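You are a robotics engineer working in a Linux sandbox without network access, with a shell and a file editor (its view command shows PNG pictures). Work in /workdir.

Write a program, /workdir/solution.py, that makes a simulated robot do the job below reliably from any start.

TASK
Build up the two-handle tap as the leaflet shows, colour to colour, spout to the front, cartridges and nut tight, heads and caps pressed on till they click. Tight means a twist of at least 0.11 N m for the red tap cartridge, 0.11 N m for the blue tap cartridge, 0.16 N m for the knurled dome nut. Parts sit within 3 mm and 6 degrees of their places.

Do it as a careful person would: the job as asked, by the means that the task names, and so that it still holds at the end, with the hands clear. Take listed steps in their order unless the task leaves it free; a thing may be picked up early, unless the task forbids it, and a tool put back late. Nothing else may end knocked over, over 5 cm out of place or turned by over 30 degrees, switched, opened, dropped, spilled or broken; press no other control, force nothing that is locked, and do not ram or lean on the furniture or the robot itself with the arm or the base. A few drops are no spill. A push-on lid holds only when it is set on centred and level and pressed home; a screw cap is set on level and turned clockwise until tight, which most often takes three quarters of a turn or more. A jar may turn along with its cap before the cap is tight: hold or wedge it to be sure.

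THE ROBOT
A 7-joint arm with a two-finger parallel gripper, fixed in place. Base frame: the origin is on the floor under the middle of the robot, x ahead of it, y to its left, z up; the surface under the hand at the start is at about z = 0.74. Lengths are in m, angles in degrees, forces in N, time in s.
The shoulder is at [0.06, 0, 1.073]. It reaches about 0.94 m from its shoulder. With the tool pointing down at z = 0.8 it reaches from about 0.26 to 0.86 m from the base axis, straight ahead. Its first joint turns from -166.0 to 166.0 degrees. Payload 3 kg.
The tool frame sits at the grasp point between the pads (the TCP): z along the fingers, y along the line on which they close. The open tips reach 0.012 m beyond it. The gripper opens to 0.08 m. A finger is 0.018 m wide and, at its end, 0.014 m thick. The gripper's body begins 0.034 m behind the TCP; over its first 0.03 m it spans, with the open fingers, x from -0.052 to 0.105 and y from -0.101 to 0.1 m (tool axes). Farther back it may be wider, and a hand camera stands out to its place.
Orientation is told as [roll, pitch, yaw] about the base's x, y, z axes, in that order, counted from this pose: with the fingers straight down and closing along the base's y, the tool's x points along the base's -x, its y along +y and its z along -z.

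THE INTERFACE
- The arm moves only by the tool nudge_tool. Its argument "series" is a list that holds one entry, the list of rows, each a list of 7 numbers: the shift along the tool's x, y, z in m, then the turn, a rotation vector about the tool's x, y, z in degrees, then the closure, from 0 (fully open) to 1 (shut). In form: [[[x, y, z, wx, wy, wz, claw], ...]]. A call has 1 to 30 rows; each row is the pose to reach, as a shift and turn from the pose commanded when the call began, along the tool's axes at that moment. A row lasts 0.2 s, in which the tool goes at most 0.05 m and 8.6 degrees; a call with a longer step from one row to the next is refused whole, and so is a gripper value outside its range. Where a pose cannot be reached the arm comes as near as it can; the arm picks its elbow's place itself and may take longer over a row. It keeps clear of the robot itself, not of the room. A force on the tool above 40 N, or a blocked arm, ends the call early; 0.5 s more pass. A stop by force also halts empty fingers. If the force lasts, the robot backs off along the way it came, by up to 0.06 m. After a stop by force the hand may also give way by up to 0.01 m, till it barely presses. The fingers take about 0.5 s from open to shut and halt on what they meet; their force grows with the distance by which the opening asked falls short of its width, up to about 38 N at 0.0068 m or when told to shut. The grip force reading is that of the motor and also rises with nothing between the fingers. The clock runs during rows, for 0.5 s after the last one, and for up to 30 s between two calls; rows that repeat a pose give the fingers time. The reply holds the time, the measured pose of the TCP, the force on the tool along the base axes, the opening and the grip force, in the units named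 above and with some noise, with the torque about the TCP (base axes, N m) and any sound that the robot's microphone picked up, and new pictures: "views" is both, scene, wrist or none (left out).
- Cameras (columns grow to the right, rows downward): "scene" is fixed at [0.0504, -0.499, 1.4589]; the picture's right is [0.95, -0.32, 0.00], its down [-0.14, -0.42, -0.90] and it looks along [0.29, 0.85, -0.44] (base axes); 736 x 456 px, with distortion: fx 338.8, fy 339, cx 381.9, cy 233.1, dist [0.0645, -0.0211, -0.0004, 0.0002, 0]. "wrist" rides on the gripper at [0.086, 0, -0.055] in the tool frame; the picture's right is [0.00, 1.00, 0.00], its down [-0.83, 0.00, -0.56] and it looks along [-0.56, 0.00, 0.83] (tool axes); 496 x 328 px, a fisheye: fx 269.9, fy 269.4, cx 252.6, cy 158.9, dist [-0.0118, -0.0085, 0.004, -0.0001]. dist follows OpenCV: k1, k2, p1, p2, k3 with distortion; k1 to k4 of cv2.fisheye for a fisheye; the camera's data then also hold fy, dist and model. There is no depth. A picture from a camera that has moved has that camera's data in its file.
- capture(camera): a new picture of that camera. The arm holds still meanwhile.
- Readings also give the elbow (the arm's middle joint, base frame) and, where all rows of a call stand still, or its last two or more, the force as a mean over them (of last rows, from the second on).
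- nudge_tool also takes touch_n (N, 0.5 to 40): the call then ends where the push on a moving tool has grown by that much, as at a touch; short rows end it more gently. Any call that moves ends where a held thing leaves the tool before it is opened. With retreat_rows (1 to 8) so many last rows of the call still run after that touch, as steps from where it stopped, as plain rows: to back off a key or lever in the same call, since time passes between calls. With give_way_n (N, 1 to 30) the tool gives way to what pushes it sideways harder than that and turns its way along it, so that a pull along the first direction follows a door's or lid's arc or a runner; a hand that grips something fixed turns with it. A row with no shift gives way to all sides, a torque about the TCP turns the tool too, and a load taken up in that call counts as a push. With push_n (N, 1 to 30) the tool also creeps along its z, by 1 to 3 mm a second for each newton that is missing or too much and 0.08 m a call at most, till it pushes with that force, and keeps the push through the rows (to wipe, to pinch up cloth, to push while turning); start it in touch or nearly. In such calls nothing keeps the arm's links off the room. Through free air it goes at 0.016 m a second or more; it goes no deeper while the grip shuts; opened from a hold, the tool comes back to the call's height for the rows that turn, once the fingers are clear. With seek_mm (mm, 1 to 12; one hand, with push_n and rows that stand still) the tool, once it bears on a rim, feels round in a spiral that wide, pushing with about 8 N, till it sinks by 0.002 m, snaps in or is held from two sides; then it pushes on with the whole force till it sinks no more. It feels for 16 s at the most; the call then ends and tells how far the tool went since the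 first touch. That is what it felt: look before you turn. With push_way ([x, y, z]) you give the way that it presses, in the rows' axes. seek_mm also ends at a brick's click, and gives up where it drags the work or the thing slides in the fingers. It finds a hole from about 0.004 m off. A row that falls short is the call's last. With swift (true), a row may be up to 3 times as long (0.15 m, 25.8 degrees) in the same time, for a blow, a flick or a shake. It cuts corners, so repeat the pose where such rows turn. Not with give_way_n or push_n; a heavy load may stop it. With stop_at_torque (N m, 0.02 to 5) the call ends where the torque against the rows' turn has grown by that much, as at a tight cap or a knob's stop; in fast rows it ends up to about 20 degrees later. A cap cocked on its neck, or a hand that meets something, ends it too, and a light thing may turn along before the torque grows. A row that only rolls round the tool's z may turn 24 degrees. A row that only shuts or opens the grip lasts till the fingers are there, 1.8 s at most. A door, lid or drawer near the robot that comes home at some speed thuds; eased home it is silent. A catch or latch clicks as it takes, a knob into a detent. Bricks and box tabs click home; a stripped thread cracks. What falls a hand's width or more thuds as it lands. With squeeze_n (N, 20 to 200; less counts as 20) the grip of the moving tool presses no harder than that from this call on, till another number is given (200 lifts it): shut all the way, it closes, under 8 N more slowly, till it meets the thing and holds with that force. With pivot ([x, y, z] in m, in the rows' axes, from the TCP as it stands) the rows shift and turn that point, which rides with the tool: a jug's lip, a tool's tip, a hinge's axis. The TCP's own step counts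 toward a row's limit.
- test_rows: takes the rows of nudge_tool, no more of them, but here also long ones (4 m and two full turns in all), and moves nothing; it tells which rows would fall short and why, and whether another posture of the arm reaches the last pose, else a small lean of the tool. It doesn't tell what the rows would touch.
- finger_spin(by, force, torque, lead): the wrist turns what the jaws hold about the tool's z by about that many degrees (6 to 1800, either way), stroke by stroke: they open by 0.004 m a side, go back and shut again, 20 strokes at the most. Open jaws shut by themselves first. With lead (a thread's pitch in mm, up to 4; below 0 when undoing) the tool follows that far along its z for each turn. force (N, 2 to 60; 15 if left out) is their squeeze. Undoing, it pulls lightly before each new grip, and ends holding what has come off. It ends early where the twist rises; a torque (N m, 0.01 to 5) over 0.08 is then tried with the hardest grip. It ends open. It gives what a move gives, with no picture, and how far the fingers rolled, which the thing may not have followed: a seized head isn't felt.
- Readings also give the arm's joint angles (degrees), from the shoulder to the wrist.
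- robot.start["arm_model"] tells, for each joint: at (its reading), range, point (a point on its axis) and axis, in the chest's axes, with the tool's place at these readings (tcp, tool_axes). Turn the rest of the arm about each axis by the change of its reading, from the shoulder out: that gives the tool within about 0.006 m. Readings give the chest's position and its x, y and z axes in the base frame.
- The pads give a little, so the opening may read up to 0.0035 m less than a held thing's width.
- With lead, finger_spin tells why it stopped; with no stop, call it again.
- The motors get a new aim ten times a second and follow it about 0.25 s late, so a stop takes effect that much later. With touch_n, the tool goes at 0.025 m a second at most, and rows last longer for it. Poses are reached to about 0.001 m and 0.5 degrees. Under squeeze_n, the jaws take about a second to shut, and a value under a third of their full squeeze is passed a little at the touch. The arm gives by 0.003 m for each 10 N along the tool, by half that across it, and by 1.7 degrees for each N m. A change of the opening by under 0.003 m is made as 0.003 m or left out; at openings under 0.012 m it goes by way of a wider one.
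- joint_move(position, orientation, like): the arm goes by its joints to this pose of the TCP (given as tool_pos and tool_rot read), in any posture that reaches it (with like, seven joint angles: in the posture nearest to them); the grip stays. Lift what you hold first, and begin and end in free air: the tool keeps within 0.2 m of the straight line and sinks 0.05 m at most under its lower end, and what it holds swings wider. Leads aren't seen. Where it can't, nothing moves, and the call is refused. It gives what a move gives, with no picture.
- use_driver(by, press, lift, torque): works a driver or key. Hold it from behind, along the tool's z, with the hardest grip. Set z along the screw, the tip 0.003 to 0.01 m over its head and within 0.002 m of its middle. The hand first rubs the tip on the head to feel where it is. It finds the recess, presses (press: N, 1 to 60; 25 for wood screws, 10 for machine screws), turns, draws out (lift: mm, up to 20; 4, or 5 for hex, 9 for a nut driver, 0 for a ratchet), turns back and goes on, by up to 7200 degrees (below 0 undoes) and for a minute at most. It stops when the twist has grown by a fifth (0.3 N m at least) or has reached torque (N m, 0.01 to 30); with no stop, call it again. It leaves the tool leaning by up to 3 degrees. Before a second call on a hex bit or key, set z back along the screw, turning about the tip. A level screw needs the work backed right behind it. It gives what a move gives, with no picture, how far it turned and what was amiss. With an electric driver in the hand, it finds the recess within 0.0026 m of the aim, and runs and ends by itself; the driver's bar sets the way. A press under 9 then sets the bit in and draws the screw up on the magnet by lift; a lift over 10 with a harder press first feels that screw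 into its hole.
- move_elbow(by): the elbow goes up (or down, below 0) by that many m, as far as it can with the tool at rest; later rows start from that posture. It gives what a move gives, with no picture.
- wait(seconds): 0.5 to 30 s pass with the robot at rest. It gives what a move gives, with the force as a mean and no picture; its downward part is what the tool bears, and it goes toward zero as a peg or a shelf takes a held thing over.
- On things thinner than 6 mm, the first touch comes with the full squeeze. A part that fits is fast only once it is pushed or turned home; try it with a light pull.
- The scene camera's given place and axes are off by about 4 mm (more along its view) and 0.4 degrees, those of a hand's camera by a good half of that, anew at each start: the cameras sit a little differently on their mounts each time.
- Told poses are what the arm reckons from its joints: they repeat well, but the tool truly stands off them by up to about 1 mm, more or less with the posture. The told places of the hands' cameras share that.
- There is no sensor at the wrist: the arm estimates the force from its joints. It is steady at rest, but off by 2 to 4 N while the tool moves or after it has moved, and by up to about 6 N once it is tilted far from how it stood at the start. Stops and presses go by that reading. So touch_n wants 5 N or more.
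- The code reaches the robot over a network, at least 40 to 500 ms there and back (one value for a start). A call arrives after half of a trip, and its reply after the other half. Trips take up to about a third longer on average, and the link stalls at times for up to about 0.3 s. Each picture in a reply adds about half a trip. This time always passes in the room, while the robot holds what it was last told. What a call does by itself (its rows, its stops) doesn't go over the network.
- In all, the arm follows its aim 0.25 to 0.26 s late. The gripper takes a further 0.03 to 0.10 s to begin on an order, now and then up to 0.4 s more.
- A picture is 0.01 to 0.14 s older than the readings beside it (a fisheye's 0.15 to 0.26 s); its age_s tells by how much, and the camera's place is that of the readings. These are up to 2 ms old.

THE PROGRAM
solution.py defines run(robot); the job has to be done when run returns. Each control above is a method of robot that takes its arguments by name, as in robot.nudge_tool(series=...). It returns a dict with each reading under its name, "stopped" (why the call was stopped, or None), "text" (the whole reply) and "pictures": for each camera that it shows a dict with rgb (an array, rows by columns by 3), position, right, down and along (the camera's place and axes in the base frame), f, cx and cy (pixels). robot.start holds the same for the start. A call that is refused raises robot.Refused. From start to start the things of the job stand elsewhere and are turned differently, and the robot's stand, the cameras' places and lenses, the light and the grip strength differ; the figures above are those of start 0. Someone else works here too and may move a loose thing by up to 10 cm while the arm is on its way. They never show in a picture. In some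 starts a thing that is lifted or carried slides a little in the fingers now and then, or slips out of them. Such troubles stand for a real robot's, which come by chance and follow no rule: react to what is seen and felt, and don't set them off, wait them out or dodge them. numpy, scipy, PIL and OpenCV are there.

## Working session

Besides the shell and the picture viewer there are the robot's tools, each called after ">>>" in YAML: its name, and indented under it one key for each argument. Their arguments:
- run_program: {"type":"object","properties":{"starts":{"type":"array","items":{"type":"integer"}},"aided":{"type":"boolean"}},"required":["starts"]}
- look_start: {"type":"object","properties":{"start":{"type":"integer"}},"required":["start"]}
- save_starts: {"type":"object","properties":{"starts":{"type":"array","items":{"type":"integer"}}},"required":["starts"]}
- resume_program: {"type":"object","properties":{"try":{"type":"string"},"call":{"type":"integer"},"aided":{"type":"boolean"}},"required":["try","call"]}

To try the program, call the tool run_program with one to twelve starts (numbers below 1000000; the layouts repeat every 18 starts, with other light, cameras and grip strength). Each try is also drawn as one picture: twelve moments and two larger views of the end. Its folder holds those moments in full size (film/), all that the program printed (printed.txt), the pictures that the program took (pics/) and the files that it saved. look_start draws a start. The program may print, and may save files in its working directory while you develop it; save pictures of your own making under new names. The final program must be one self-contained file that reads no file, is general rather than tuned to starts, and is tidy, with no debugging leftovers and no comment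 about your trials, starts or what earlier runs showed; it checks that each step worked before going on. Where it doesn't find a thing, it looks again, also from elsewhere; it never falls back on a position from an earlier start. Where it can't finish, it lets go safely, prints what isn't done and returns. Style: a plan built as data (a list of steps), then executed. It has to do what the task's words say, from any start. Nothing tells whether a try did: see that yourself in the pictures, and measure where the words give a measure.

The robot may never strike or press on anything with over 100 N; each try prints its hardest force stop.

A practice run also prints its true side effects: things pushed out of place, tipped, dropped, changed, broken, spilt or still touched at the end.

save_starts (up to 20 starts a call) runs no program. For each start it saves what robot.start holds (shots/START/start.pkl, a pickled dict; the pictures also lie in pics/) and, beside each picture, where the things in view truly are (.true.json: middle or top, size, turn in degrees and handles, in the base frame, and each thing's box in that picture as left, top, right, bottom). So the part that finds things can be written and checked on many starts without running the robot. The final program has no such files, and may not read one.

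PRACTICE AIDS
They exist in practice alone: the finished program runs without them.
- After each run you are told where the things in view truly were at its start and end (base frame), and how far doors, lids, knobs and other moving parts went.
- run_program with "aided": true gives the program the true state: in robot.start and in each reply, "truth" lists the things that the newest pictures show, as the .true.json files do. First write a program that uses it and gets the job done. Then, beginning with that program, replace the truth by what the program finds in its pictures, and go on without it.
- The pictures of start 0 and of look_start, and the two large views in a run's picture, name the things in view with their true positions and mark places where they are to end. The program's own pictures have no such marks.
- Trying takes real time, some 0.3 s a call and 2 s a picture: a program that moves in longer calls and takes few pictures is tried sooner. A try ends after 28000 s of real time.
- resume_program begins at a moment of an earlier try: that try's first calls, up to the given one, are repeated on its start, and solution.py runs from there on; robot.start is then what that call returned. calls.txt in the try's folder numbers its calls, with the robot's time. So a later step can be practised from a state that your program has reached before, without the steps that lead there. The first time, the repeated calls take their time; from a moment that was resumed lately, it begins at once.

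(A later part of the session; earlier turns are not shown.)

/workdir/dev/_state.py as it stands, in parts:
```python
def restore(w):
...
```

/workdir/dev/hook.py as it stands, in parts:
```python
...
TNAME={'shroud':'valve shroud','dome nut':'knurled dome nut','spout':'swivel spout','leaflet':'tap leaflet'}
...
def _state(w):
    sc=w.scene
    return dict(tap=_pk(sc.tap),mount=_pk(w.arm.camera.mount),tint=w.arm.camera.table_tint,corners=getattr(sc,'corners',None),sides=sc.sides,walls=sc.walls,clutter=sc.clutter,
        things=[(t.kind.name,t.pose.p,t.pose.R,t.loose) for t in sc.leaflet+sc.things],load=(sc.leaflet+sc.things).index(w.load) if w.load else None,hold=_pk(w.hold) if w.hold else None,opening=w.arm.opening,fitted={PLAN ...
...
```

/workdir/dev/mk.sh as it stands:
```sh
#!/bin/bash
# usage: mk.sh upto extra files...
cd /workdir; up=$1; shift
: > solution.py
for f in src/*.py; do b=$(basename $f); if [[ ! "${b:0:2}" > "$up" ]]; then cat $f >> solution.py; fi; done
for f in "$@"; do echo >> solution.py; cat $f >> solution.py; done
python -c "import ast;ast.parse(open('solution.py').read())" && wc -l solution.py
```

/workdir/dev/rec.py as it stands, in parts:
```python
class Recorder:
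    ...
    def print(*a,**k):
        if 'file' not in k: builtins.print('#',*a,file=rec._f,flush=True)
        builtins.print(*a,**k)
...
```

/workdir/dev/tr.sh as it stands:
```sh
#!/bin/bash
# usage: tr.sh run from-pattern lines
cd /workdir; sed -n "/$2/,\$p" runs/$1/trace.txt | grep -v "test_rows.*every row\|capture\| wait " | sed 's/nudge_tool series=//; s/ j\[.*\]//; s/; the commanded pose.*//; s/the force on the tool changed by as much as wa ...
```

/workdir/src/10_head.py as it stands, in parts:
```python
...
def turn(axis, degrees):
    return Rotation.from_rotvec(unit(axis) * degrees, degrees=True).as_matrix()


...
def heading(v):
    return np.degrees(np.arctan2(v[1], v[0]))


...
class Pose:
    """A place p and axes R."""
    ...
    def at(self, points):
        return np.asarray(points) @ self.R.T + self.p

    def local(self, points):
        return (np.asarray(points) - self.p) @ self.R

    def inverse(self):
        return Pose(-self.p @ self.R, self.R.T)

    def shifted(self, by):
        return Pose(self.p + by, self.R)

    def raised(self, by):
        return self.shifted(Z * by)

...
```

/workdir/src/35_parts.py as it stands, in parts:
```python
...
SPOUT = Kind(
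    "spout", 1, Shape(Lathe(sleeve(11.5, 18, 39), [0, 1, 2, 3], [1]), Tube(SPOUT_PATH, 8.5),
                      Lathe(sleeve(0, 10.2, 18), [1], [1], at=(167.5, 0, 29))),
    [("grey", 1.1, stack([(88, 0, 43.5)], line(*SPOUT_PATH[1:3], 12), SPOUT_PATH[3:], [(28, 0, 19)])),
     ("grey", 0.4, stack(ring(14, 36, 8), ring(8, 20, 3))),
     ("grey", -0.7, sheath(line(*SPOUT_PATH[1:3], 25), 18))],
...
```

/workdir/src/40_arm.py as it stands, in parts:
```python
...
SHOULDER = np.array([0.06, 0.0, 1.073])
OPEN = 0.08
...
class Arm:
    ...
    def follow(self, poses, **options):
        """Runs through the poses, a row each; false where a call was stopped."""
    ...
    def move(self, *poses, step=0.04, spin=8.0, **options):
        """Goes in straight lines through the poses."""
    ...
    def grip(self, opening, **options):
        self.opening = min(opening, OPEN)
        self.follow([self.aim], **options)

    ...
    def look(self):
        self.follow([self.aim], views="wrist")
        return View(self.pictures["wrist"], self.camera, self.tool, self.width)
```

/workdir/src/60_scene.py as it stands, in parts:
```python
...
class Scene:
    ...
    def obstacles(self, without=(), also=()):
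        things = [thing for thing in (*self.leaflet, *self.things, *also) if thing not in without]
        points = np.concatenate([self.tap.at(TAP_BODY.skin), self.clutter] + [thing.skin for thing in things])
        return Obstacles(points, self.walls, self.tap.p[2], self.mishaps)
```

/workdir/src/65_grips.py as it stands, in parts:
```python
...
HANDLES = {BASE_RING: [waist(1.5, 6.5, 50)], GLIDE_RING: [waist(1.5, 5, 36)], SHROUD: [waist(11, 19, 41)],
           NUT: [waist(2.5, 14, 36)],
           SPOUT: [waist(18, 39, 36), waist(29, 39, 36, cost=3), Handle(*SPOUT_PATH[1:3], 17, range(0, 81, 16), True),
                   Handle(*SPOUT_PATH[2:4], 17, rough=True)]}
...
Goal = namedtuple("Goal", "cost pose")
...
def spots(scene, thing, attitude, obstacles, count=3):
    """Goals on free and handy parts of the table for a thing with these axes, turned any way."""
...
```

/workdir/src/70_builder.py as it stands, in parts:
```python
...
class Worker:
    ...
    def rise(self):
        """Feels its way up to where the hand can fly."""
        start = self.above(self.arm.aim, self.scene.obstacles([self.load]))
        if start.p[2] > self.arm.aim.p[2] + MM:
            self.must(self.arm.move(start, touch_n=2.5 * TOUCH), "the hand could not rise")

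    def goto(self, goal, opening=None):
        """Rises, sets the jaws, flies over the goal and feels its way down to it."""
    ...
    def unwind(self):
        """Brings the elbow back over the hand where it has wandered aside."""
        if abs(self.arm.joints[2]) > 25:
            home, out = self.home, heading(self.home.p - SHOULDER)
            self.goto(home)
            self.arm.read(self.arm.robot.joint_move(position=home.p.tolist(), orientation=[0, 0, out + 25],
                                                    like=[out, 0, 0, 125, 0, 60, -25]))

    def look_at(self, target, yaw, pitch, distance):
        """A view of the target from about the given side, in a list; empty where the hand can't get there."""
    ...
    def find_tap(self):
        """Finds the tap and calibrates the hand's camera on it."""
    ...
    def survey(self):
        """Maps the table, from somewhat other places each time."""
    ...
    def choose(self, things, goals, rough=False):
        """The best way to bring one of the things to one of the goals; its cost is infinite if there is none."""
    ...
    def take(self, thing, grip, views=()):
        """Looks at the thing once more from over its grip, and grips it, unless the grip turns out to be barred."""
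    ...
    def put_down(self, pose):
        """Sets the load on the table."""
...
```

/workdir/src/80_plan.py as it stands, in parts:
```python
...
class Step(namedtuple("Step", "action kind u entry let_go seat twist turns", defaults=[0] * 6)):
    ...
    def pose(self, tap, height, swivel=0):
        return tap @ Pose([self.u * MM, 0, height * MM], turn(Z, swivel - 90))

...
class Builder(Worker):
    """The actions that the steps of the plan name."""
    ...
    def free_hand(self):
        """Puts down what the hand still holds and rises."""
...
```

```bash
cd /workdir; dev/tr.sh 036_start0 ">> lay shroud" 22 | cut -c1-200; echo; dev/tr.sh 036_start1 ">> lay shroud" 400 | grep -A7 "HELD" | cut -c1-200 | head -70
```

```text
# >> lay shroud@-90 [366s]
# >> insert shroud@-90  [366s]
# >> take shroud grip(c0.4 w41 lean0 roll0)  [366s]
237 1rows claw0.36 t349.9 p[0.5553, 0.2585, 0.8722] r[0.1, -0.1, 57.4] F[0.4, 0.8, 1.6] Tz-0.08 w0.051
239 4rows claw0.36 t351.5 p[0.4424, 0.3022, 0.8521] r[-0.1, -0.2, 56.8] F[1.6, 0.9, 1.4] Tz-0.17 w0.051 
240 1rows claw0.36 views=wrist t352.3 p[0.4427, 0.3021, 0.852] r[0.0, -0.1, 56.8] F[1.3, 0.7, 1.2] Tz-0.16 w0.051 pic 27
  refine shroud n1 fit 0.47 d[-0.71  0.29  0.  ] turn 0.0
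242 2rows claw0.36 t353.6 p[0.418, 0.2651, 0.8173] r[0.0, -0.1, 56.3] F[1.4, -0.7, 1.1] Tz-0.12 w0.051 
243 1rows claw0.36 views=wrist t354.4 p[0.4181, 0.2651, 0.8173] r[0.0, 0.0, 56.4] F[1.4, -0.5, 1.1] Tz-0.12 w0.051 pic 28
  refine shroud n2 fit 0.53 d[ 0.13 -0.08  0.  ] turn 0.0
244 5rows claw0.36 touch_n=8 t357.5 p[0.4171, 0.265, 0.7694] r[-0.1, 0.0, 56.4] F[0.7, 0.8, 0.9] Tz0.14 w0.051 
245 3rows claw0.36 touch_n=8 t358.7 p[0.417, 0.265, 0.7628] r[0.0, 0.0, 56.9] F[0.3, 0.2, 0.0] Tz-0.04 w0.051 
246 1rows claw1.00 squeeze_n=22 t360.1 p[0.417, 0.2649, 0.7628] r[0.0, 0.0, 56.9] F[0.2, -0.1, 0.2] Tz-0.04 w0.0396
247 2rows claw1.00 touch_n=20.0 t363.4 p[0.4172, 0.2651, 0.8292] r[-0.1, -0.1, 56.8] F[1.2, -0.5, 0.2] Tz-0.09 w0.0249 stopped in row 2: the held thing left the tool
# HELD valve shroud [  8.08 -27.16  66.09] 179
# Trying again, as the hand could not rise.
# >> free_hand [382s]
# >> put_down  [382s]
249 2rows claw1.00 t364.6 p[0.4069, 0.2656, 0.825] r[-0.1, -0.1, 67.2] F[0.8, 0.2, 1.7] Tz-0.09 w0.0 
250 2rows claw1.00 touch_n=8 t367.2 p[0.4058, 0.2654, 0.774] r[-0.1, -0.1, 67.1] F[0.2, -0.5, 1.7] Tz0.01 w0.0 
251 5rows claw1.00 touch_n=6 t368.8 p[0.407, 0.2658, 0.7621] r[-0.1, 0.0, 66.6] F[2.0, 1.2, 2.5] Tz0.04 w0.0 
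# HELD valve shroud [  8.8  -38.41  -0.98] 180

# HELD valve shroud [ 0.03 -0.34 -0.69] 0
246 9rows claw1.00 t370.8 p[0.2729, 0.5312, 0.8728] r[0.1, 0.4, 105.5] F[1.1, 0.5, 0.3] Tz0.0 w0.0225 heard: thud | stopped in row 7: the held thing left the tool
# Trying again, as the hand was stopped in flight.
# >> free_hand [401s]
# >> put_down  [401s]
248 3rows claw1.00 t372.3 p[0.1991, 0.5048, 0.8249] r[0.1, 0.2, 97.8] F[1.4, 1.0, -0.2] Tz0.08 w0.0 
249 2rows claw1.00 touch_n=8 t375.0 p[0.1999, 0.505, 0.7743] r[0.2, 0.1, 97.8] F[1.6, 0.8, 0.5] Tz0.22 w0.0 
250 5rows claw1.00 touch_n=6 t376.6 p[0.2007, 0.5055, 0.7623] r[0.2, 0.1, 97.8] F[1.1, -0.1, 0.7] Tz0.04 w0.0 
--
# HELD valve shroud [ 4.38  0.51 -0.39] 179
312 8rows claw1.00 t444.6 p[0.3117, 0.6256, 0.8789] r[0.4, -0.2, 113.6] F[1.1, 1.2, -1.5] Tz0.06 w0.0407 
# HELD valve shroud [ 4.47  0.53 -0.6 ] 179
313 2rows claw1.00 touch_n=8 t446.8 p[0.3102, 0.6255, 0.8474] r[0.3, -0.2, 113.5] F[0.9, 1.1, 0.7] Tz0.27 w0.0407 stopped in row 2: touch
# Trying again, as the hand met something on its way down.
# >> free_hand [489s]
314 1rows claw1.00 touch_n=20.0 t448.7 p[0.3102, 0.6253, 0.8781] r[0.4, -0.2, 113.5] F[1.0, 0.8, -1.0] Tz-0.26 w0.0407 
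# >> put_down  [492s]
316 7rows claw1.00 t450.9 p[0.2001, 0.5048, 0.8246] r[0.3, 0.2, 104.0] F[1.2, 0.7, -0.6] Tz0.11 w0.0407 
# HELD valve shroud [ 4.56  0.17 -0.87] 179
317 2rows claw1.00 touch_n=8 t453.6 p[0.2011, 0.5053, 0.7743] r[0.2, 0.2, 104.1] F[1.4, 1.2, -0.4] Tz0.2 w0.0407 
318 5rows claw1.00 touch_n=6 t455.5 p[0.2, 0.5057, 0.7616] r[0.2, 0.2, 104.1] F[1.4, 0.8, 0.3] Tz0.18 w0.0407 stopped in row 5: touch
# >> let_go [503s]
319 1rows claw0.39 t456.6 p[0.2, 0.5056, 0.7616] r[0.2, 0.2, 104.1] F[1.6, 1.0, -0.2] Tz0.19 w0.0487
320 1rows claw0.39 touch_n=16 t458.2 p[0.2, 0.5048, 0.7859] r[0.2, 0.2, 104.1] F[1.1, 0.4, -1.1] Tz-0.03 w0.0487 
321 1rows claw0.39 touch_n=20.0 t460.1 p[0.2006, 0.5047, 0.8162] r[0.3, 0.2, 104.0] F[0.7, 0.7, -1.2] Tz-0.02 w0.0487 
# >> survey [507s]
--
# HELD valve shroud [-0.31 -0.39 -0.69] 0
380 16rows claw1.00 t526.1 p[0.3099, 0.6266, 0.8785] r[0.2, 0.2, 56.9] F[0.9, 1.1, -0.9] Tz-0.18 w0.04 
# HELD valve shroud [ 0.76  0.4  -0.59] 0
381 1rows claw1.00 touch_n=8 t528.4 p[0.3104, 0.6254, 0.8385] r[0.3, 0.1, 56.9] F[2.2, 0.4, -0.6] Tz0.2 w0.04 
382 1rows claw1.00 touch_n=8 t529.6 p[0.3104, 0.6252, 0.8266] r[0.0, 0.2, 56.8] F[2.5, -0.7, 0.3] Tz0.08 w0.0399 
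383 5rows claw1.00 touch_n=6 t531.2 p[0.3105, 0.6256, 0.8147] r[-0.1, 0.1, 56.9] F[1.7, -2.6, 5.0] Tz0.28 w0.0399 
384 1rows claw1.00 t532.1 p[0.3105, 0.6256, 0.8147] r[-0.1, 0.1, 56.9] F[1.6, -2.5, 4.9] Tz0.27 w0.0399 
# >> let_go [593s]
385 1rows claw0.40 t533.5 p[0.3107, 0.6255, 0.8147] r[-0.2, 0.2, 56.8] F[2.1, -1.3, 0.2] Tz0.22 w0.0479
386 1rows claw0.40 touch_n=16 t535.2 p[0.3104, 0.6257, 0.8373] r[-0.2, 0.1, 56.9] F[1.6, 1.3, -1.1] Tz-0.02 w0.0479 
--
# HELD valve shroud [ 5.23 -0.26 -0.19] 180
451 13rows claw1.00 t605.9 p[0.4908, 0.6261, 0.8799] r[0.1, 0.0, 64.6] F[1.7, -0.2, 0.6] Tz0.2 w0.0407 
# HELD valve shroud [ 4.82  0.7  -0.39] 180
452 2rows claw1.00 touch_n=8 t608.3 p[0.4902, 0.6254, 0.8491] r[0.1, -0.3, 64.6] F[0.5, 0.3, 1.5] Tz0.22 w0.0407 stopped in row 2: touch
# Trying again, as the hand met something on its way down.
# >> free_hand [680s]
453 1rows claw1.00 touch_n=20.0 t610.1 p[0.4899, 0.6255, 0.8788] r[0.1, -0.2, 64.6] F[1.2, -0.8, -0.3] Tz0.05 w0.0407 
# >> put_down  [683s]
455 13rows claw1.00 t613.5 p[0.1992, 0.5063, 0.8262] r[0.2, 0.1, 104.0] F[0.9, 0.9, 0.0] Tz0.18 w0.0407 
# HELD valve shroud [ 4.27  0.18 -0.08] 180
456 2rows claw1.00 touch_n=8 t616.2 p[0.1996, 0.5057, 0.7759] r[0.2, 0.1, 104.4] F[1.8, 0.2, -0.3] Tz0.21 w0.0407 
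457 5rows claw1.00 touch_n=6 t618.2 p[0.1993, 0.5063, 0.7631] r[0.3, 0.1, 104.4] F[0.8, -1.4, 1.8] Tz0.34 w0.0407 stopped in row 5: touch
# >> let_go [697s]
458 1rows claw0.39 t619.2 p[0.1993, 0.5063, 0.7631] r[0.3, 0.1, 104.4] F[0.8, -1.1, 1.4] Tz0.35 w0.0487
459 1rows claw0.39 touch_n=16 t620.9 p[0.1996, 0.5056, 0.7885] r[0.2, 0.1, 104.4] F[1.2, -0.3, -0.7] Tz-0.19 w0.0487 
460 1rows claw0.39 touch_n=20.0 t622.8 p[0.1998, 0.5055, 0.8185] r[0.2, 0.1, 104.4] F[1.1, -1.2, -0.8] Tz-0.06 w0.0487 
# >> survey [701s]
--
# HELD valve shroud [ 2.71  0.06 -0.59] 180
564 13rows claw1.00 t730.7 p[0.3206, 0.5553, 0.8924] r[0.3, 0.1, 102.8] F[1.1, 0.8, -0.1] Tz0.04 w0.016 heard: thud | stopped in row 7: the held thing left the tool
# HELD valve shroud [-69.85  -5.55  77.06] 0
# Trying again, as the hand was stopped in flight.
# >> free_hand [816s]
# >> put_down  [816s]
566 4rows claw1.00 t732.3 p[0.2003, 0.5038, 0.8251] r[-0.2, -0.1, 104.3] F[3.0, 0.4, -0.4] Tz0.06 w0.0 
# HELD valve shroud [-28.04 -25.36  62.05] 180
567 2rows claw1.00 touch_n=8 t735.0 p[0.2, 0.5043, 0.775] r[0.0, 0.0, 104.4] F[1.9, 0.9, -0.1] Tz0.36 w0.0 
#   SLID valve shroud call 567 [-27.55 -25.82  11.81] 180 w 0.0
568 5rows claw1.00 touch_n=6 t736.6 p[0.2002, 0.5047, 0.7622] r[0.0, 0.0, 104.3] F[0.7, 0.4, 1.0] Tz0.23 w0.0 
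#   SLID valve shroud call 568 [-27.26 -25.47  -0.99] 180 w 0.0
# >> let_go [820s]
569 1rows claw0.90 t737.7 p[0.2, 0.5047, 0.7618] r[0.0, 0.0, 104.3] F[1.6, -0.2, -0.2] Tz0.13 w0.008
```

```bash
cd /workdir; sed -n '244,248p' runs/036_start0/calls.txt; python dev/state.py 036_start0 246; cat > dev/t1.py <<'E'
def run(robot):
    b=restore(Builder(robot)); a=b.arm; a.opening=0
    def show(n):
        r=robot._last; tr=r['truth']; tr=tr['things'] if isinstance(tr,dict) else tr
        t=min([t for t in tr if 'shroud' in t['name']],key=lambda t:np.linalg.norm(t['centre']-a.tool.p))
        print(n,r['time'],round((a.tool.p[2]-0.74)*1e3),a.tool.local(t['centre'])*1e3,'tilt',t['tilt'],'w',r['gripper_width'],'g',r['gripper_force'],r.get('heard'),(a.stopped or '')[:50])
    for k in range(22):
        a.follow([a.aim.raised(0.004)]); show(k)
        if a.width<0.01: break
E
dev/mk.sh 99 dev/hook.py dev/_state.py dev/t1.py dev/rec.py
```

```text
244 357.5 s nudge_tool
245 358.7 s nudge_tool
246 360.1 s nudge_tool
247 363.4 s nudge_tool
248 363.5 s test_rows
state from /take 246 ['shroud', 'grip(c0.4 w41 lean0 roll0)', '']
1883 solution.py
```

>>> resume_program:
  try: "036_start0"
  call: 246
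  aided: true

```text
start 0: the program ran to its end; ended at 373 s after 15 calls; force stops 0; side effects: none; picture: runs/037_start0/film.png
truly, at the start (base frame, m): base ring middle [0.293, 0.201, 0.744], turned -57.0 degrees; valve shroud middle [0.327, 0.34, 0.756], turned -67.0 degrees; base ring middle [0.243, 0.266, 0.744], turned 96.0 degrees; valve shroud middle [0.418, 0.266, 0.756], turned -172.0 degrees; glide ring middle [0.578, -0.02, 0.742], turned -141.0 degrees; glide ring middle [0.563, 0.048, 0.742], turned -69.0 degrees; swivel spout middle [0.861, -0.102, 0.755], turned 70.0 degrees; red tap cartridge middle [0.481, 0.353, 0.77], turned -45.0 degrees; red tap head middle [0.502, 0.0, 0.754], turned -24.0 degrees; red index cap middle [0.489, 0.189, 0.747], turned -21.0 degrees; blue tap cartridge middle [0.438, 0.396, 0.77], turned -45.0 degrees; blue tap head middle [0.407, 0.152, 0.754], turned -53.0 degrees; blue index cap middle [0.502, 0.122, 0.747], turned -17.0 degrees; knurled dome nut middle [0.707, 0.014, 0.752], turned -36.0 degrees; spout rest middle [0.767, -0.035, 0.763], turned -42.0 degrees
truly, at the end (base frame, m): base ring middle [0.555, 0.258, 0.788], turned -56.0 degrees; valve shroud middle [0.327, 0.34, 0.756], turned -67.0 degrees; base ring middle [0.683, 0.13, 0.788], turned 6.0 degrees; valve shroud middle [0.427, 0.263, 0.756], turned -169.0 degrees; glide ring middle [0.578, -0.02, 0.742], turned -141.0 degrees; glide ring middle [0.563, 0.048, 0.742], turned -69.0 degrees; swivel spout middle [0.861, -0.102, 0.755], turned 70.0 degrees; red tap cartridge middle [0.555, 0.258, 0.813], turned -28.0 degrees; red tap head middle [0.502, 0.0, 0.754], turned -24.0 degrees; red index cap middle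 [0.489, 0.189, 0.747], turned -21.0 degrees; blue tap cartridge middle [0.682, 0.131, 0.813], turned -142.0 degrees; blue tap head middle [0.407, 0.152, 0.754], turned -53.0 degrees; blue index cap middle [0.502, 0.122, 0.747], turned -17.0 degrees; knurled dome nut middle [0.707, 0.014, 0.752], turned -36.0 degrees; valve block middle [0.46, 0.375, 0.748], turned -45.0 degrees; yellow teat cover middle [0.248, 0.389, 0.762], turned -45.0 degrees
0 361.0 27 [-1.33 -0.56  6.8 ] tilt 0 w 0.0396 g 23.1 None 
1 361.9 31 [-1.11 -0.23  6.6 ] tilt 0 w 0.0396 g 22.0 None 
2 362.7 34 [-1.22 -0.04  6.1 ] tilt 0 w 0.0396 g 22.9 None 
3 363.6 39 [-0.91 -0.12  6.7 ] tilt 0 w 0.0396 g 22.1 None 
4 364.4 42 [-0.97 -0.2   6.4 ] tilt 0 w 0.0396 g 23.0 None 
5 365.2 47 [-0.94 -0.34  6.8 ] tilt 0 w 0.0396 g 22.3 None 
6 366.1 50 [-0.97 -0.2   6.5 ] tilt 0 w 0.0396 g 22.2 None 
7 366.9 55 [-0.78 -0.09  6.6 ] tilt 0 w 0.0396 g 22.4 None 
8 367.8 59 [-1.05 -0.15  6.7 ] tilt 0 w 0.0396 g 23.0 None 
9 368.6 62 [-1.33 -0.21  6.2 ] tilt 0 w 0.0396 g 22.2 None 
10 369.4 67 [-1.   -0.07  6.7 ] tilt 0 w 0.0396 g 22.5 None 
11 370.3 71 [-0.83 -0.17  6.6 ] tilt 0 w 0.0396 g 22.0 None 
  SLID valve shroud call 13 [ 0.21 -0.95 36.65] 1 w 0.0402
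12 371.1 75 [-0.38 -0.95 43.8 ] tilt 1 w 0.0402 g 0.1 None 
  SLID valve shroud call 14 [-2.92 -9.41 52.85] 0 w 0.0231
13 371.7 76 [-3.51 -9.41 60.  ] tilt 0 w 0.0231 g 0.2 None stopped in row 1: the held thing left the tool; th
  SLID valve shroud call 15 [-2.49 -9.15 57.18] 0 w 0.0
14 372.5 80 [-3.08 -9.15 64.32] tilt 0 w 0.0 g 28.0 None
```

```bash
cd /workdir; dev/tr.sh 036_start3 ">> click_on blue head" 32 | tail -21 | cut -c1-250; for r in 035_start8 035_start4 035_start11 035_start5 036_start0 036_start1 036_start2 036_start3; do echo $r $(grep -c HELD runs/$r/trace.txt) $(grep -o "heard: [a-z]*" runs/$r/trace.txt | sort | uniq -c); done; python dev/state.py 036_start0 246; cat > dev/t1.py <<'E'
def run(robot):
    b=restore(Builder(robot)); a=b.arm
    def show(n):
        r=robot._last; tr=r['truth']; tr=tr['things'] if isinstance(tr,dict) else tr
        t=min([t for t in tr if 'shroud' in t['name']],key=lambda t:np.linalg.norm(t['centre']-a.tool.p))
        print(n,r['time'],round((a.tool.p[2]-0.74)*1e3),a.tool.local(t['centre'])*1e3,'tilt',t['tilt'],'w',r['gripper_width'],'g',r['gripper_force'],r.get('heard'),(a.stopped or '')[:50])
    a.grip(0.036,squeeze_n=22); show('g')
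    a.move(a.aim.raised(0.07),touch_n=20); show('up')
    for k in range(4):
        a.move(a.aim.shifted([0.1*(-1)**k,-0.1*(-1)**k,0])); show(k)
E
dev/mk.sh 99 dev/hook.py dev/_state.py dev/t1.py dev/rec.py
```

```text
628 2rows claw0.33 touch_n=8 t1049.6 p[0.309, 0.4333, 0.7588] r[0.1, -0.1, 90.0] F[-1.8, 1.1, 0.9] Tz0.04 w0.0536 
629 1rows claw1.00 squeeze_n=22 t1051.2 p[0.3089, 0.4332, 0.7586] r[0.1, -0.1, 90.0] F[-1.9, 1.0, 1.0] Tz0.06 w0.0432
630 2rows claw1.00 touch_n=20.0 t1054.8 p[0.3088, 0.4328, 0.8284] r[0.1, -0.1, 90.0] F[1.0, 1.0, -3.3] Tz0.27 w0.043 
# HELD blue tap head [-0.35 -0.23 -0.59] 0
632 15rows claw1.00 t1059.0 p[0.6116, 0.4141, 0.8752] r[-0.2, -0.2, 60.2] F[-0.9, 0.1, 0.7] Tz0.14 w0.043 
# HELD blue tap head [-0.25 -0.41 -0.78] 0
633 1rows claw1.00 touch_n=8 t1060.3 p[0.6115, 0.414, 0.8633] r[-0.2, -0.1, 60.2] F[-1.1, -0.1, 0.7] Tz0.09 w0.043 
634 3rows claw1.00 touch_n=8 t1061.7 p[0.6117, 0.4137, 0.862] r[0.3, 0.1, 60.2] F[-1.2, 0.1, 0.7] Tz0.02 w0.043 
635 3rows claw1.00 touch_n=8 t1063.2 p[0.6115, 0.4132, 0.863] r[0.3, 0.1, 60.2] F[-0.9, 0.4, -0.2] Tz0.05 w0.043 
636 4rows claw1.00 touch_n=6 t1064.8 p[0.6112, 0.4133, 0.856] r[0.2, -0.2, 59.9] F[-3.2, 0.5, 2.7] Tz0.09 w0.043 stopped in row 4: touch
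637 8rows claw1.00 push_n=25 push_way=[0.003490651415223732, -0.0034906301489807763, 0.9999878153526975] seek_mm=4 t1070.0 p[0.6111, 0.4137, 0.8287] r[0.0, -1.2, 59.8] F[-0.2, 1.6, 3.7] Tz0.16 w0.0425 | heard: snap | sto
#   SLID blue tap head call 637 [ -1.11  -0.65 -16.27] -1 w 0.0425
638 1rows claw1.00 t1071.0 p[0.6111, 0.4137, 0.8287] r[0.0, -1.2, 59.7] F[0.0, 1.5, 3.1] Tz0.17 w0.0425 
# >> let_go [1292s]
639 1rows claw0.37 t1072.2 p[0.6111, 0.4137, 0.8287] r[0.0, -1.2, 59.7] F[0.3, 1.2, 2.7] Tz0.15 w0.0506
640 1rows claw0.37 touch_n=16 t1074.0 p[0.6109, 0.4135, 0.8533] r[0.0, -1.2, 59.7] F[-0.8, 1.4, -0.7] Tz0.0 w0.0506 
# >> press_top blue head@90  [1296s]
642 1rows claw0.37 touch_n=20.0 t1076.3 p[0.6117, 0.4136, 0.8835] r[0.0, -1.2, 59.8] F[0.0, -0.7, -0.5] Tz0.03 w0.0506 
643 1rows claw1.00 t1078.6 p[0.6118, 0.4137, 0.8835] r[0.0, -1.2, 59.8] F[0.1, -0.4, -0.4] Tz0.03 w0.0
645 1rows claw1.00 t1080.0 p[0.6116, 0.4133, 0.8843] r[0.1, 0.2, 67.0] F[-0.6, -0.5, 1.0] Tz0.12 w0.0 
646 21rows claw1.00 touch_n=27 t1084.9 p[0.6119, 0.4134, 0.8664] r[0.0, 0.1, 66.9] F[-8.0, -7.0, 23.7] Tz0.1 w0.0 
035_start8 28
035_start4 10
035_start11 34 4 heard: snap
035_start5 34 4 heard: snap
036_start0 12
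036_start1 25 2 heard: thud
036_start2 40 4 heard: snap
036_start3 36 4 heard: snap
state from /take 246 ['shroud', 'grip(c0.4 w41 lean0 roll0)', '']
1884 solution.py
```

>>> resume_program:
  try: "036_start0"
  call: 245
  aided: true

```text
start 0: the program ran to its end; ended at 369 s after 6 calls; force stops 0; side effects: none; picture: runs/038_start0/film.png
truly, at the start (base frame, m): base ring middle [0.293, 0.201, 0.744], turned -57.0 degrees; valve shroud middle [0.327, 0.34, 0.756], turned -67.0 degrees; base ring middle [0.243, 0.266, 0.744], turned 96.0 degrees; valve shroud middle [0.418, 0.266, 0.756], turned -172.0 degrees; glide ring middle [0.578, -0.02, 0.742], turned -141.0 degrees; glide ring middle [0.563, 0.048, 0.742], turned -69.0 degrees; swivel spout middle [0.861, -0.102, 0.755], turned 70.0 degrees; red tap cartridge middle [0.481, 0.353, 0.77], turned -45.0 degrees; red tap head middle [0.502, 0.0, 0.754], turned -24.0 degrees; red index cap middle [0.489, 0.189, 0.747], turned -21.0 degrees; blue tap cartridge middle [0.438, 0.396, 0.77], turned -45.0 degrees; blue tap head middle [0.407, 0.152, 0.754], turned -53.0 degrees; blue index cap middle [0.502, 0.122, 0.747], turned -17.0 degrees; knurled dome nut middle [0.707, 0.014, 0.752], turned -36.0 degrees; spout rest middle [0.767, -0.035, 0.763], turned -42.0 degrees
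truly, at the end (base frame, m): base ring middle [0.555, 0.258, 0.788], turned -56.0 degrees; valve shroud middle [0.327, 0.34, 0.756], turned -67.0 degrees; base ring middle [0.683, 0.13, 0.788], turned 6.0 degrees; valve shroud middle [0.359, 0.28, 0.756], turned -166.0 degrees; glide ring middle [0.578, -0.02, 0.742], turned -141.0 degrees; glide ring middle [0.563, 0.048, 0.742], turned -69.0 degrees; swivel spout middle [0.861, -0.102, 0.755], turned 70.0 degrees; red tap cartridge middle [0.555, 0.258, 0.813], turned -28.0 degrees; red tap head middle [0.502, 0.0, 0.754], turned -24.0 degrees; red index cap middle [0.489, 0.189, 0.747], turned -21.0 degrees; blue tap cartridge middle [0.682, 0.131, 0.813], turned -142.0 degrees; blue tap head middle [0.407, 0.152, 0.754], turned -53.0 degrees; blue index cap middle [0.502, 0.122, 0.747], turned -17.0 degrees; knurled dome nut middle [0.707, 0.014, 0.752], turned -36.0 degrees; valve block middle [0.46, 0.375, 0.748], turned -45.0 degrees; yellow teat cover middle [0.248, 0.389, 0.762], turned -45.0 degrees
g 359.9 23 [-1.27 -0.48  6.9 ] tilt 0 w 0.0399 g 19.0 None 
  SLID valve shroud call 2 [20.35 56.8  65.32] 0 w 0.036
up 363.1 89 [19.76 56.8  72.47] tilt 0 w 0.036 g 0.2 None stopped in row 2: the held thing left the tool; th
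  SLID valve shroud call 3 [ -9.49 194.81  64.99] 0 w 0.036
0 364.5 88 [-10.08 194.81  72.14] tilt 0 w 0.036 g 0.0 None 
  SLID valve shroud call 4 [20.13 56.78 65.76] 0 w 0.036
1 366.0 89 [19.54 56.78 72.9 ] tilt 0 w 0.036 g 0.1 None 
  SLID valve shroud call 5 [ -9.19 195.09  65.39] 0 w 0.036
2 367.4 88 [ -9.78 195.09  72.54] tilt 0 w 0.036 g 0.2 None 
  SLID valve shroud call 6 [19.8  56.15 64.76] 0 w 0.036
3 369.0 88 [19.21 56.15 71.9 ] tilt 0 w 0.036 g 0.0 None
```

```bash
cd /workdir; cat > dev/t5.py <<'E'
def run(robot):
    import pickle
    b=Builder(robot); a=b.arm; b.find_tap(); b.survey(); sc=b.scene; OUT=[]; rng=np.random.default_rng(int(sc.tap.p[1]*1e5)%1000)
    def truth():
        tr=robot._last['truth']; return tr['things'] if isinstance(tr,dict) else tr
    def find(thing):
        name=TNAME.get(thing.kind.name,thing.kind.name)
        for tries in range(2):
            c=[t for t in truth() if t['name']==name and not any(o is not thing and o.kind is thing.kind and np.linalg.norm(o.middle-t['centre'])<0.012 for o in sc.things)]
            if c: return min(c,key=lambda t:np.linalg.norm(t['centre']-a.tool.p))
            b.goto(b.home); robot.capture(camera='scene')
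    def fallen(thing,how):
        b.load=None; a.grip(OPEN); b.rise(); a.look(); t=find(thing)
        if t is None: print('GONE',thing.kind.name); sc.things.remove(thing); return
        d=np.array(t['centre']); print(how,thing.kind.name,'tilt',t['tilt'],'z',round((d[2]-0.74)*1e3,1),'off',round(np.linalg.norm((d-a.tool.p)[:2])*1e3))
        thing.pose=Pose(d-thing.kind.middle); thing.fell=True
    for rnd in range(2):
        for thing in list(sc.things):
            if thing.kind not in HANDLES or getattr(thing,'fell',0) or thing.kind is SPOUT and rnd: continue
            try:
                b.unwind(); a.look(); t=find(thing)
                if t and thing.kind is not SPOUT and np.linalg.norm((thing.middle-t['centre'])[:2])>0.006: thing.pose=thing.pose.shifted((t['centre']-thing.middle)*[1,1,0])
                ob=sc.obstacles([thing])
                if rnd==0:
                    way=b.choose([thing],[Goal(0,thing.pose)],True)
                    if not way.grip or not b.take(thing,way.grip): print('skip',thing.kind.name); continue
                    p=thing.pose; b.rise(); s=a.aim; b.goto(Pose(sc.tap.at([0,-0.1,0.16]),s.R)); b.put_down(p)
                else:
                    ang=rng.choice([90,135,135]); G=[]
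                    for g in spots(sc,thing,turn(X,ang),ob,3): G+=[Goal(g.cost+h*150,g.pose.raised(h)) for h in (0.003,0.015,0.03,0.05,0.07)]
                    way=b.choose([thing],G,True)
                    if not way.grip or not b.take(thing,way.grip): print('skip',thing.kind.name,ang); continue
                    b.goto(way.goal.pose@b.hold.inverse()); a.grip(OPEN); robot.wait(seconds=1.5); fallen(thing,f'tumble {ang} h{way.goal.pose.at(thing.kind.shape.skin)[:,2].min()*1e3-740:.0f}')
            except Trouble as e:
                if 'left the tool' in a.text: robot.wait(seconds=1.5); fallen(thing,'SLIP')
                else:
                    print('trouble',thing.kind.name,e)
                    try: b.free_hand()
                    except Trouble: pass
    n0=len(robot._pics); b.rise(); a.grip(OPEN); b.unwind(); tap=sc.tap
    for u, v, side, pitch, distance in b.TABLE_VIEWS: b.look_at(tap.at([u, v, 0]), heading(tap.R[:, 1]) + side, pitch, distance)
    n1=len(robot._pics)
    for thing in sc.things:
        if getattr(thing,'fell',0):
            b.unwind(); k=len(robot._pics)
            for side in (-70,-10,50,110): b.look_at(thing.middle, heading(thing.middle - SHOULDER) + side, 10, 0.15 + thing.kind.size)
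            OUT.append((thing.kind.name,k,len(robot._pics),find(thing)))
    pickle.dump(dict(survey=(n0,n1),fallen=OUT,state=_state(b)),open('fallen.pkl','wb'))
E
dev/mk.sh 99 dev/hook.py dev/t5.py dev/rec.py
```

```text
1901 solution.py
```

>>> run_program:
  starts: [0,1,8,16]
  aided: true

```text
start 0: the program ran to its end; ended at 563 s after 434 calls; force stops 0; side effects: none; picture: runs/039_start0/film.png
truly, at the start (base frame, m): base ring middle [0.293, 0.201, 0.744], turned -57.0 degrees; valve shroud middle [0.327, 0.34, 0.756], turned -67.0 degrees; base ring middle [0.243, 0.266, 0.744], turned 96.0 degrees; valve shroud middle [0.418, 0.266, 0.756], turned -172.0 degrees; glide ring middle [0.578, -0.02, 0.742], turned -141.0 degrees; glide ring middle [0.563, 0.048, 0.742], turned -69.0 degrees; swivel spout middle [0.861, -0.102, 0.755], turned 70.0 degrees; red tap cartridge middle [0.481, 0.353, 0.77], turned -45.0 degrees; red tap head middle [0.502, 0.0, 0.754], turned -24.0 degrees; red index cap middle [0.489, 0.189, 0.747], turned -21.0 degrees; blue tap cartridge middle [0.438, 0.396, 0.77], turned -45.0 degrees; blue tap head middle [0.407, 0.152, 0.754], turned -53.0 degrees; blue index cap middle [0.502, 0.122, 0.747], turned -17.0 degrees; knurled dome nut middle [0.707, 0.014, 0.752], turned -36.0 degrees; spout rest middle [0.767, -0.035, 0.763], turned -42.0 degrees
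truly, at the end (base frame, m): base ring middle [0.294, 0.201, 0.744], turned -56.0 degrees; valve shroud middle [0.327, 0.34, 0.756], turned -66.0 degrees; base ring middle [0.243, 0.267, 0.744], turned 99.0 degrees; valve shroud middle [0.418, 0.265, 0.756], turned -172.0 degrees; glide ring middle [0.579, -0.02, 0.742], turned -146.0 degrees; glide ring middle [0.556, 0.053, 0.742], turned -81.0 degrees; swivel spout middle [0.854, -0.101, 0.755], turned 75.0 degrees; red tap cartridge middle [0.481, 0.353, 0.77], turned -45.0 degrees; red tap head middle [0.502, 0.0, 0.754], turned -24.0 degrees; red index cap middle [0.49, 0.189, 0.747], turned -21.0 degrees; blue tap cartridge middle [0.439, 0.395, 0.77], turned -46.0 degrees; blue tap head middle [0.474, 0.085, 0.754], turned -53.0 degrees; blue index cap middle [0.502, 0.122, 0.747], turned -17.0 degrees; knurled dome nut middle [0.708, 0.014, 0.752], turned -33.0 degrees; tap leaflet middle [0.72, 0.327, 0.873], turned -46.0 degrees; valve block middle [0.46, 0.375, 0.748], turned -45.0 degrees
  SLID glide ring call 107 [-0.84  7.72 20.22] 0 w 0.024
SLIP glide ring tilt 0 z 2.0 off 7
trouble spout there is no free way
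trouble glide ring there is no free way
skip base ring 135
skip red cap 135
trouble blue cap there is no free way
skip blue cartridge 135
trouble red cartridge there is no free way
skip dome nut 135
skip base ring 90
skip red head 135
skip blue head 135
trouble shroud there is no free way
skip shroud 135
  SLID swivel spout call 407 [-239.33 -594.89  131.84] -7 w 0.0801
  SLID swivel spout call 411 [ 424.55 -403.64  361.39] -12 w 0.0801
  SLID swivel spout call 419 [-152.03 -686.23  238.57] -8 w 0.0801
  SLID swivel spout call 423 [-706.21 -371.73  130.38] -14 w 0.0801

start 1: the program ran to its end; ended at 690 s after 519 calls; force stops 0; side effects: none; picture: runs/039_start1/film.png
truly, at the start (base frame, m): base ring middle [0.228, 0.499, 0.744], turned 1.0 degrees; valve shroud middle [0.222, 0.399, 0.756], turned 61.0 degrees; base ring middle [0.05, 0.739, 0.744], turned -108.0 degrees; valve shroud middle [0.09, 0.546, 0.756], turned 175.0 degrees; glide ring middle [0.584, 0.437, 0.742], turned -93.0 degrees; glide ring middle [0.375, 0.543, 0.742], turned -93.0 degrees; swivel spout middle [0.685, 0.555, 0.794], turned -18.0 degrees; red tap cartridge middle [0.192, 0.617, 0.77], turned -4.0 degrees; red tap head middle [0.457, 0.419, 0.754], turned -40.0 degrees; red index cap middle [0.294, 0.546, 0.747], turned -22.0 degrees; blue tap cartridge middle [0.132, 0.621, 0.77], turned -4.0 degrees; blue tap head middle [0.313, 0.437, 0.754], turned -8.0 degrees; blue index cap middle [0.491, 0.541, 0.747], turned -2.0 degrees; knurled dome nut middle [0.594, 0.512, 0.752], turned 97.0 degrees; vent tube middle [-0.007, 0.592, 0.784], turned 0.0 degrees; vent tube middle [-0.073, 0.592, 0.784], turned 0.0 degrees
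truly, at the end (base frame, m): base ring middle [0.228, 0.499, 0.744], turned 1.0 degrees; valve shroud middle [0.222, 0.399, 0.756], turned 61.0 degrees; base ring middle [0.177, 0.664, 0.753], turned -103.0 degrees; valve shroud middle [0.091, 0.546, 0.756], turned 170.0 degrees; glide ring middle [0.541, 0.407, 0.758], turned 97.0 degrees; glide ring middle [0.376, 0.543, 0.742], turned -93.0 degrees; swivel spout middle [0.684, 0.554, 0.794], turned -18.0 degrees; red tap cartridge middle [0.056, 0.411, 0.75], turned 135.0 degrees; red tap head middle [0.457, 0.419, 0.754], turned -39.0 degrees; red index cap middle [0.294, 0.546, 0.747], turned -22.0 degrees; blue tap cartridge middle [0.132, 0.621, 0.77], turned -5.0 degrees; blue tap head middle [0.312, 0.437, 0.754], turned -9.0 degrees; blue index cap middle [0.491, 0.541, 0.747], turned -2.0 degrees; knurled dome nut middle [0.594, 0.512, 0.752], turned 97.0 degrees; valve block middle [0.162, 0.619, 0.748], turned -4.0 degrees; vent tube middle [-0.007, 0.658, 0.784], turned 0.0 degrees
SLIP base ring tilt 22 z 13.0 off 38
  SLID glide ring call 386 [47.36 41.55 34.14] 0 w 0.0797
tumble 90 h70 glide ring tilt 90 z 18.0 off 24
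skip glide ring 135
skip base ring 135
  SLID red tap cartridge call 409 [-10.62  37.5   76.6 ] -3 w 0.0797
  SLID red tap cartridge call 410 [-8.3  44.91 75.95] 12 w 0.0797
tumble 90 h50 red cartridge tilt 102 z 10.0 off 91
skip blue cartridge 135
skip blue cap 135
skip dome nut 135
skip red cap 90
skip blue head 135
skip red head 135
skip shroud 135
skip shroud 135

start 8: the program ran to its end; ended at 684 s after 540 calls; force stops 0; side effects: none; picture: runs/039_start8/film.png
truly, at the start (base frame, m): base ring middle [0.079, 0.733, 0.744], turned -56.0 degrees; valve shroud middle [0.164, 0.55, 0.756], turned 46.0 degrees; base ring middle [0.027, 0.535, 0.744], turned -117.0 degrees; valve shroud middle [0.021, 0.446, 0.756], turned -106.0 degrees; glide ring middle [0.137, 0.466, 0.742], turned -24.0 degrees; glide ring middle [0.343, 0.552, 0.742], turned -6.0 degrees; swivel spout middle [0.632, 0.515, 0.767], turned 1.0 degrees; red tap cartridge middle [0.104, 0.64, 0.77], turned 0.0 degrees; red tap head middle [0.304, 0.445, 0.754], turned 0.0 degrees; red index cap middle [0.265, 0.534, 0.747], turned -33.0 degrees; blue tap cartridge middle [0.044, 0.64, 0.77], turned 0.0 degrees; blue tap head middle [0.232, 0.405, 0.754], turned -1.0 degrees; blue index cap middle [0.35, 0.502, 0.747], turned -5.0 degrees; knurled dome nut middle [0.419, 0.48, 0.752], turned -16.0 degrees; valve block middle [0.074, 0.64, 0.748], turned 0.0 degrees; green teat cover middle [-0.05, 0.42, 0.762], turned 0.0 degrees
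truly, at the end (base frame, m): base ring middle [0.08, 0.733, 0.744], turned -56.0 degrees; valve shroud middle [0.164, 0.55, 0.756], turned 46.0 degrees; base ring middle [0.027, 0.536, 0.744], turned -117.0 degrees; valve shroud middle [0.083, 0.463, 0.756], turned -106.0 degrees; glide ring middle [0.137, 0.466, 0.742], turned -24.0 degrees; glide ring middle [0.343, 0.552, 0.742], turned -6.0 degrees; swivel spout middle [0.632, 0.516, 0.767], turned 2.0 degrees; red tap cartridge middle [0.105, 0.64, 0.77], turned 0.0 degrees; red tap head middle [0.31, 0.441, 0.754], turned 1.0 degrees; red index cap middle [0.266, 0.534, 0.747], turned -33.0 degrees; blue tap cartridge middle [0.466, 0.383, 0.75], turned -7.0 degrees; blue tap head middle [0.232, 0.408, 0.754], turned 2.0 degrees; blue index cap middle [0.37, 0.485, 0.747], turned -85.0 degrees; knurled dome nut middle [0.411, 0.394, 0.752], turned 76.0 degrees; spout rest middle [0.569, 0.521, 0.763], turned -6.0 degrees; valve block middle [0.074, 0.64, 0.748], turned 0.0 degrees
SLIP red head tilt 0 z 14.0 off 7
trouble shroud the shroud is not where it was
skip glide ring 135
skip base ring 135
skip glide ring 135
skip base ring 135
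skip red cartridge 135
  SLID blue tap cartridge call 378 [ 52.64 -18.59  13.12] 12 w 0.0799
tumble 90 h50 blue cartridge tilt 102 z 10.0 off 6
  SLID knurled dome nut call 399 [29.15 -2.65  0.72] 79 w 0.0799
  SLID knurled dome nut call 400 [31.49 -2.97 -0.11] 90 w 0.0799
tumble 90 h15 dome nut tilt 180 z 12.0 off 15
skip red cap 135
  SLID blue index cap call 421 [83.42 -0.78  1.48] 90 w 0.0799
tumble 90 h70 blue cap tilt 180 z 7.0 off 25
skip blue head 135
skip shroud 135
skip shroud 135

start 16: the program ran to its end; ended at 816 s after 529 calls; force stops 0; side effects: none; picture: runs/039_start16/film.png
truly, at the start (base frame, m): base ring middle [0.333, -0.067, 0.744], turned -106.0 degrees; valve shroud middle [0.382, -0.283, 0.756], turned 92.0 degrees; base ring middle [0.667, 0.046, 0.744], turned -94.0 degrees; valve shroud middle [0.381, 0.05, 0.756], turned -94.0 degrees; glide ring middle [0.446, -0.615, 0.742], turned -98.0 degrees; glide ring middle [0.302, -0.378, 0.742], turned 52.0 degrees; swivel spout middle [0.48, -0.5, 0.767], turned -180.0 degrees; red tap cartridge middle [0.496, -0.055, 0.77], turned -114.0 degrees; red tap head middle [0.304, -0.254, 0.754], turned -99.0 degrees; red index cap middle [0.379, -0.171, 0.747], turned -174.0 degrees; blue tap cartridge middle [0.52, 0.0, 0.77], turned -114.0 degrees; blue tap head middle [0.305, -0.183, 0.754], turned -121.0 degrees; blue index cap middle [0.444, -0.171, 0.747], turned -79.0 degrees; knurled dome nut middle [0.376, -0.385, 0.752], turned 141.0 degrees
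truly, at the end (base frame, m): base ring middle [0.333, -0.067, 0.744], turned -106.0 degrees; valve shroud middle [0.272, -0.509, 0.756], turned 89.0 degrees; base ring middle [0.668, 0.046, 0.744], turned -90.0 degrees; valve shroud middle [0.381, 0.05, 0.756], turned -93.0 degrees; glide ring middle [0.446, -0.615, 0.742], turned -97.0 degrees; glide ring middle [0.303, -0.378, 0.742], turned 52.0 degrees; swivel spout middle [0.48, -0.501, 0.767], turned 180.0 degrees; red tap cartridge middle [0.495, -0.054, 0.77], turned -128.0 degrees; red tap head middle [0.305, -0.254, 0.754], turned -99.0 degrees; red index cap middle [0.38, -0.17, 0.747], turned -173.0 degrees; blue tap cartridge middle [0.306, -0.594, 0.75], turned 68.0 degrees; blue tap head middle [0.261, -0.469, 0.754], turned -59.0 degrees; blue index cap middle [0.444, -0.171, 0.747], turned -79.0 degrees; knurled dome nut middle [0.376, -0.385, 0.752], turned 141.0 degrees; spout rest middle [0.467, -0.482, 0.763], turned -97.0 degrees
skip glide ring 135
skip red cap 135
skip base ring 135
skip red cartridge 135
skip base ring 90
skip dome nut 135
  SLID blue tap cartridge call 392 [ 37.89 -15.89  16.75] 12 w 0.0795
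tumble 90 h30 blue cartridge tilt 102 z 10.0 off 28
skip glide ring 135
skip blue cap 135
skip red head 135
GONE blue head
  SLID valve shroud call 456 [36.35 -6.17 -6.77] 90 w 0.0801
tumble 90 h15 shroud tilt 180 z 16.0 off 22
skip shroud 135
```

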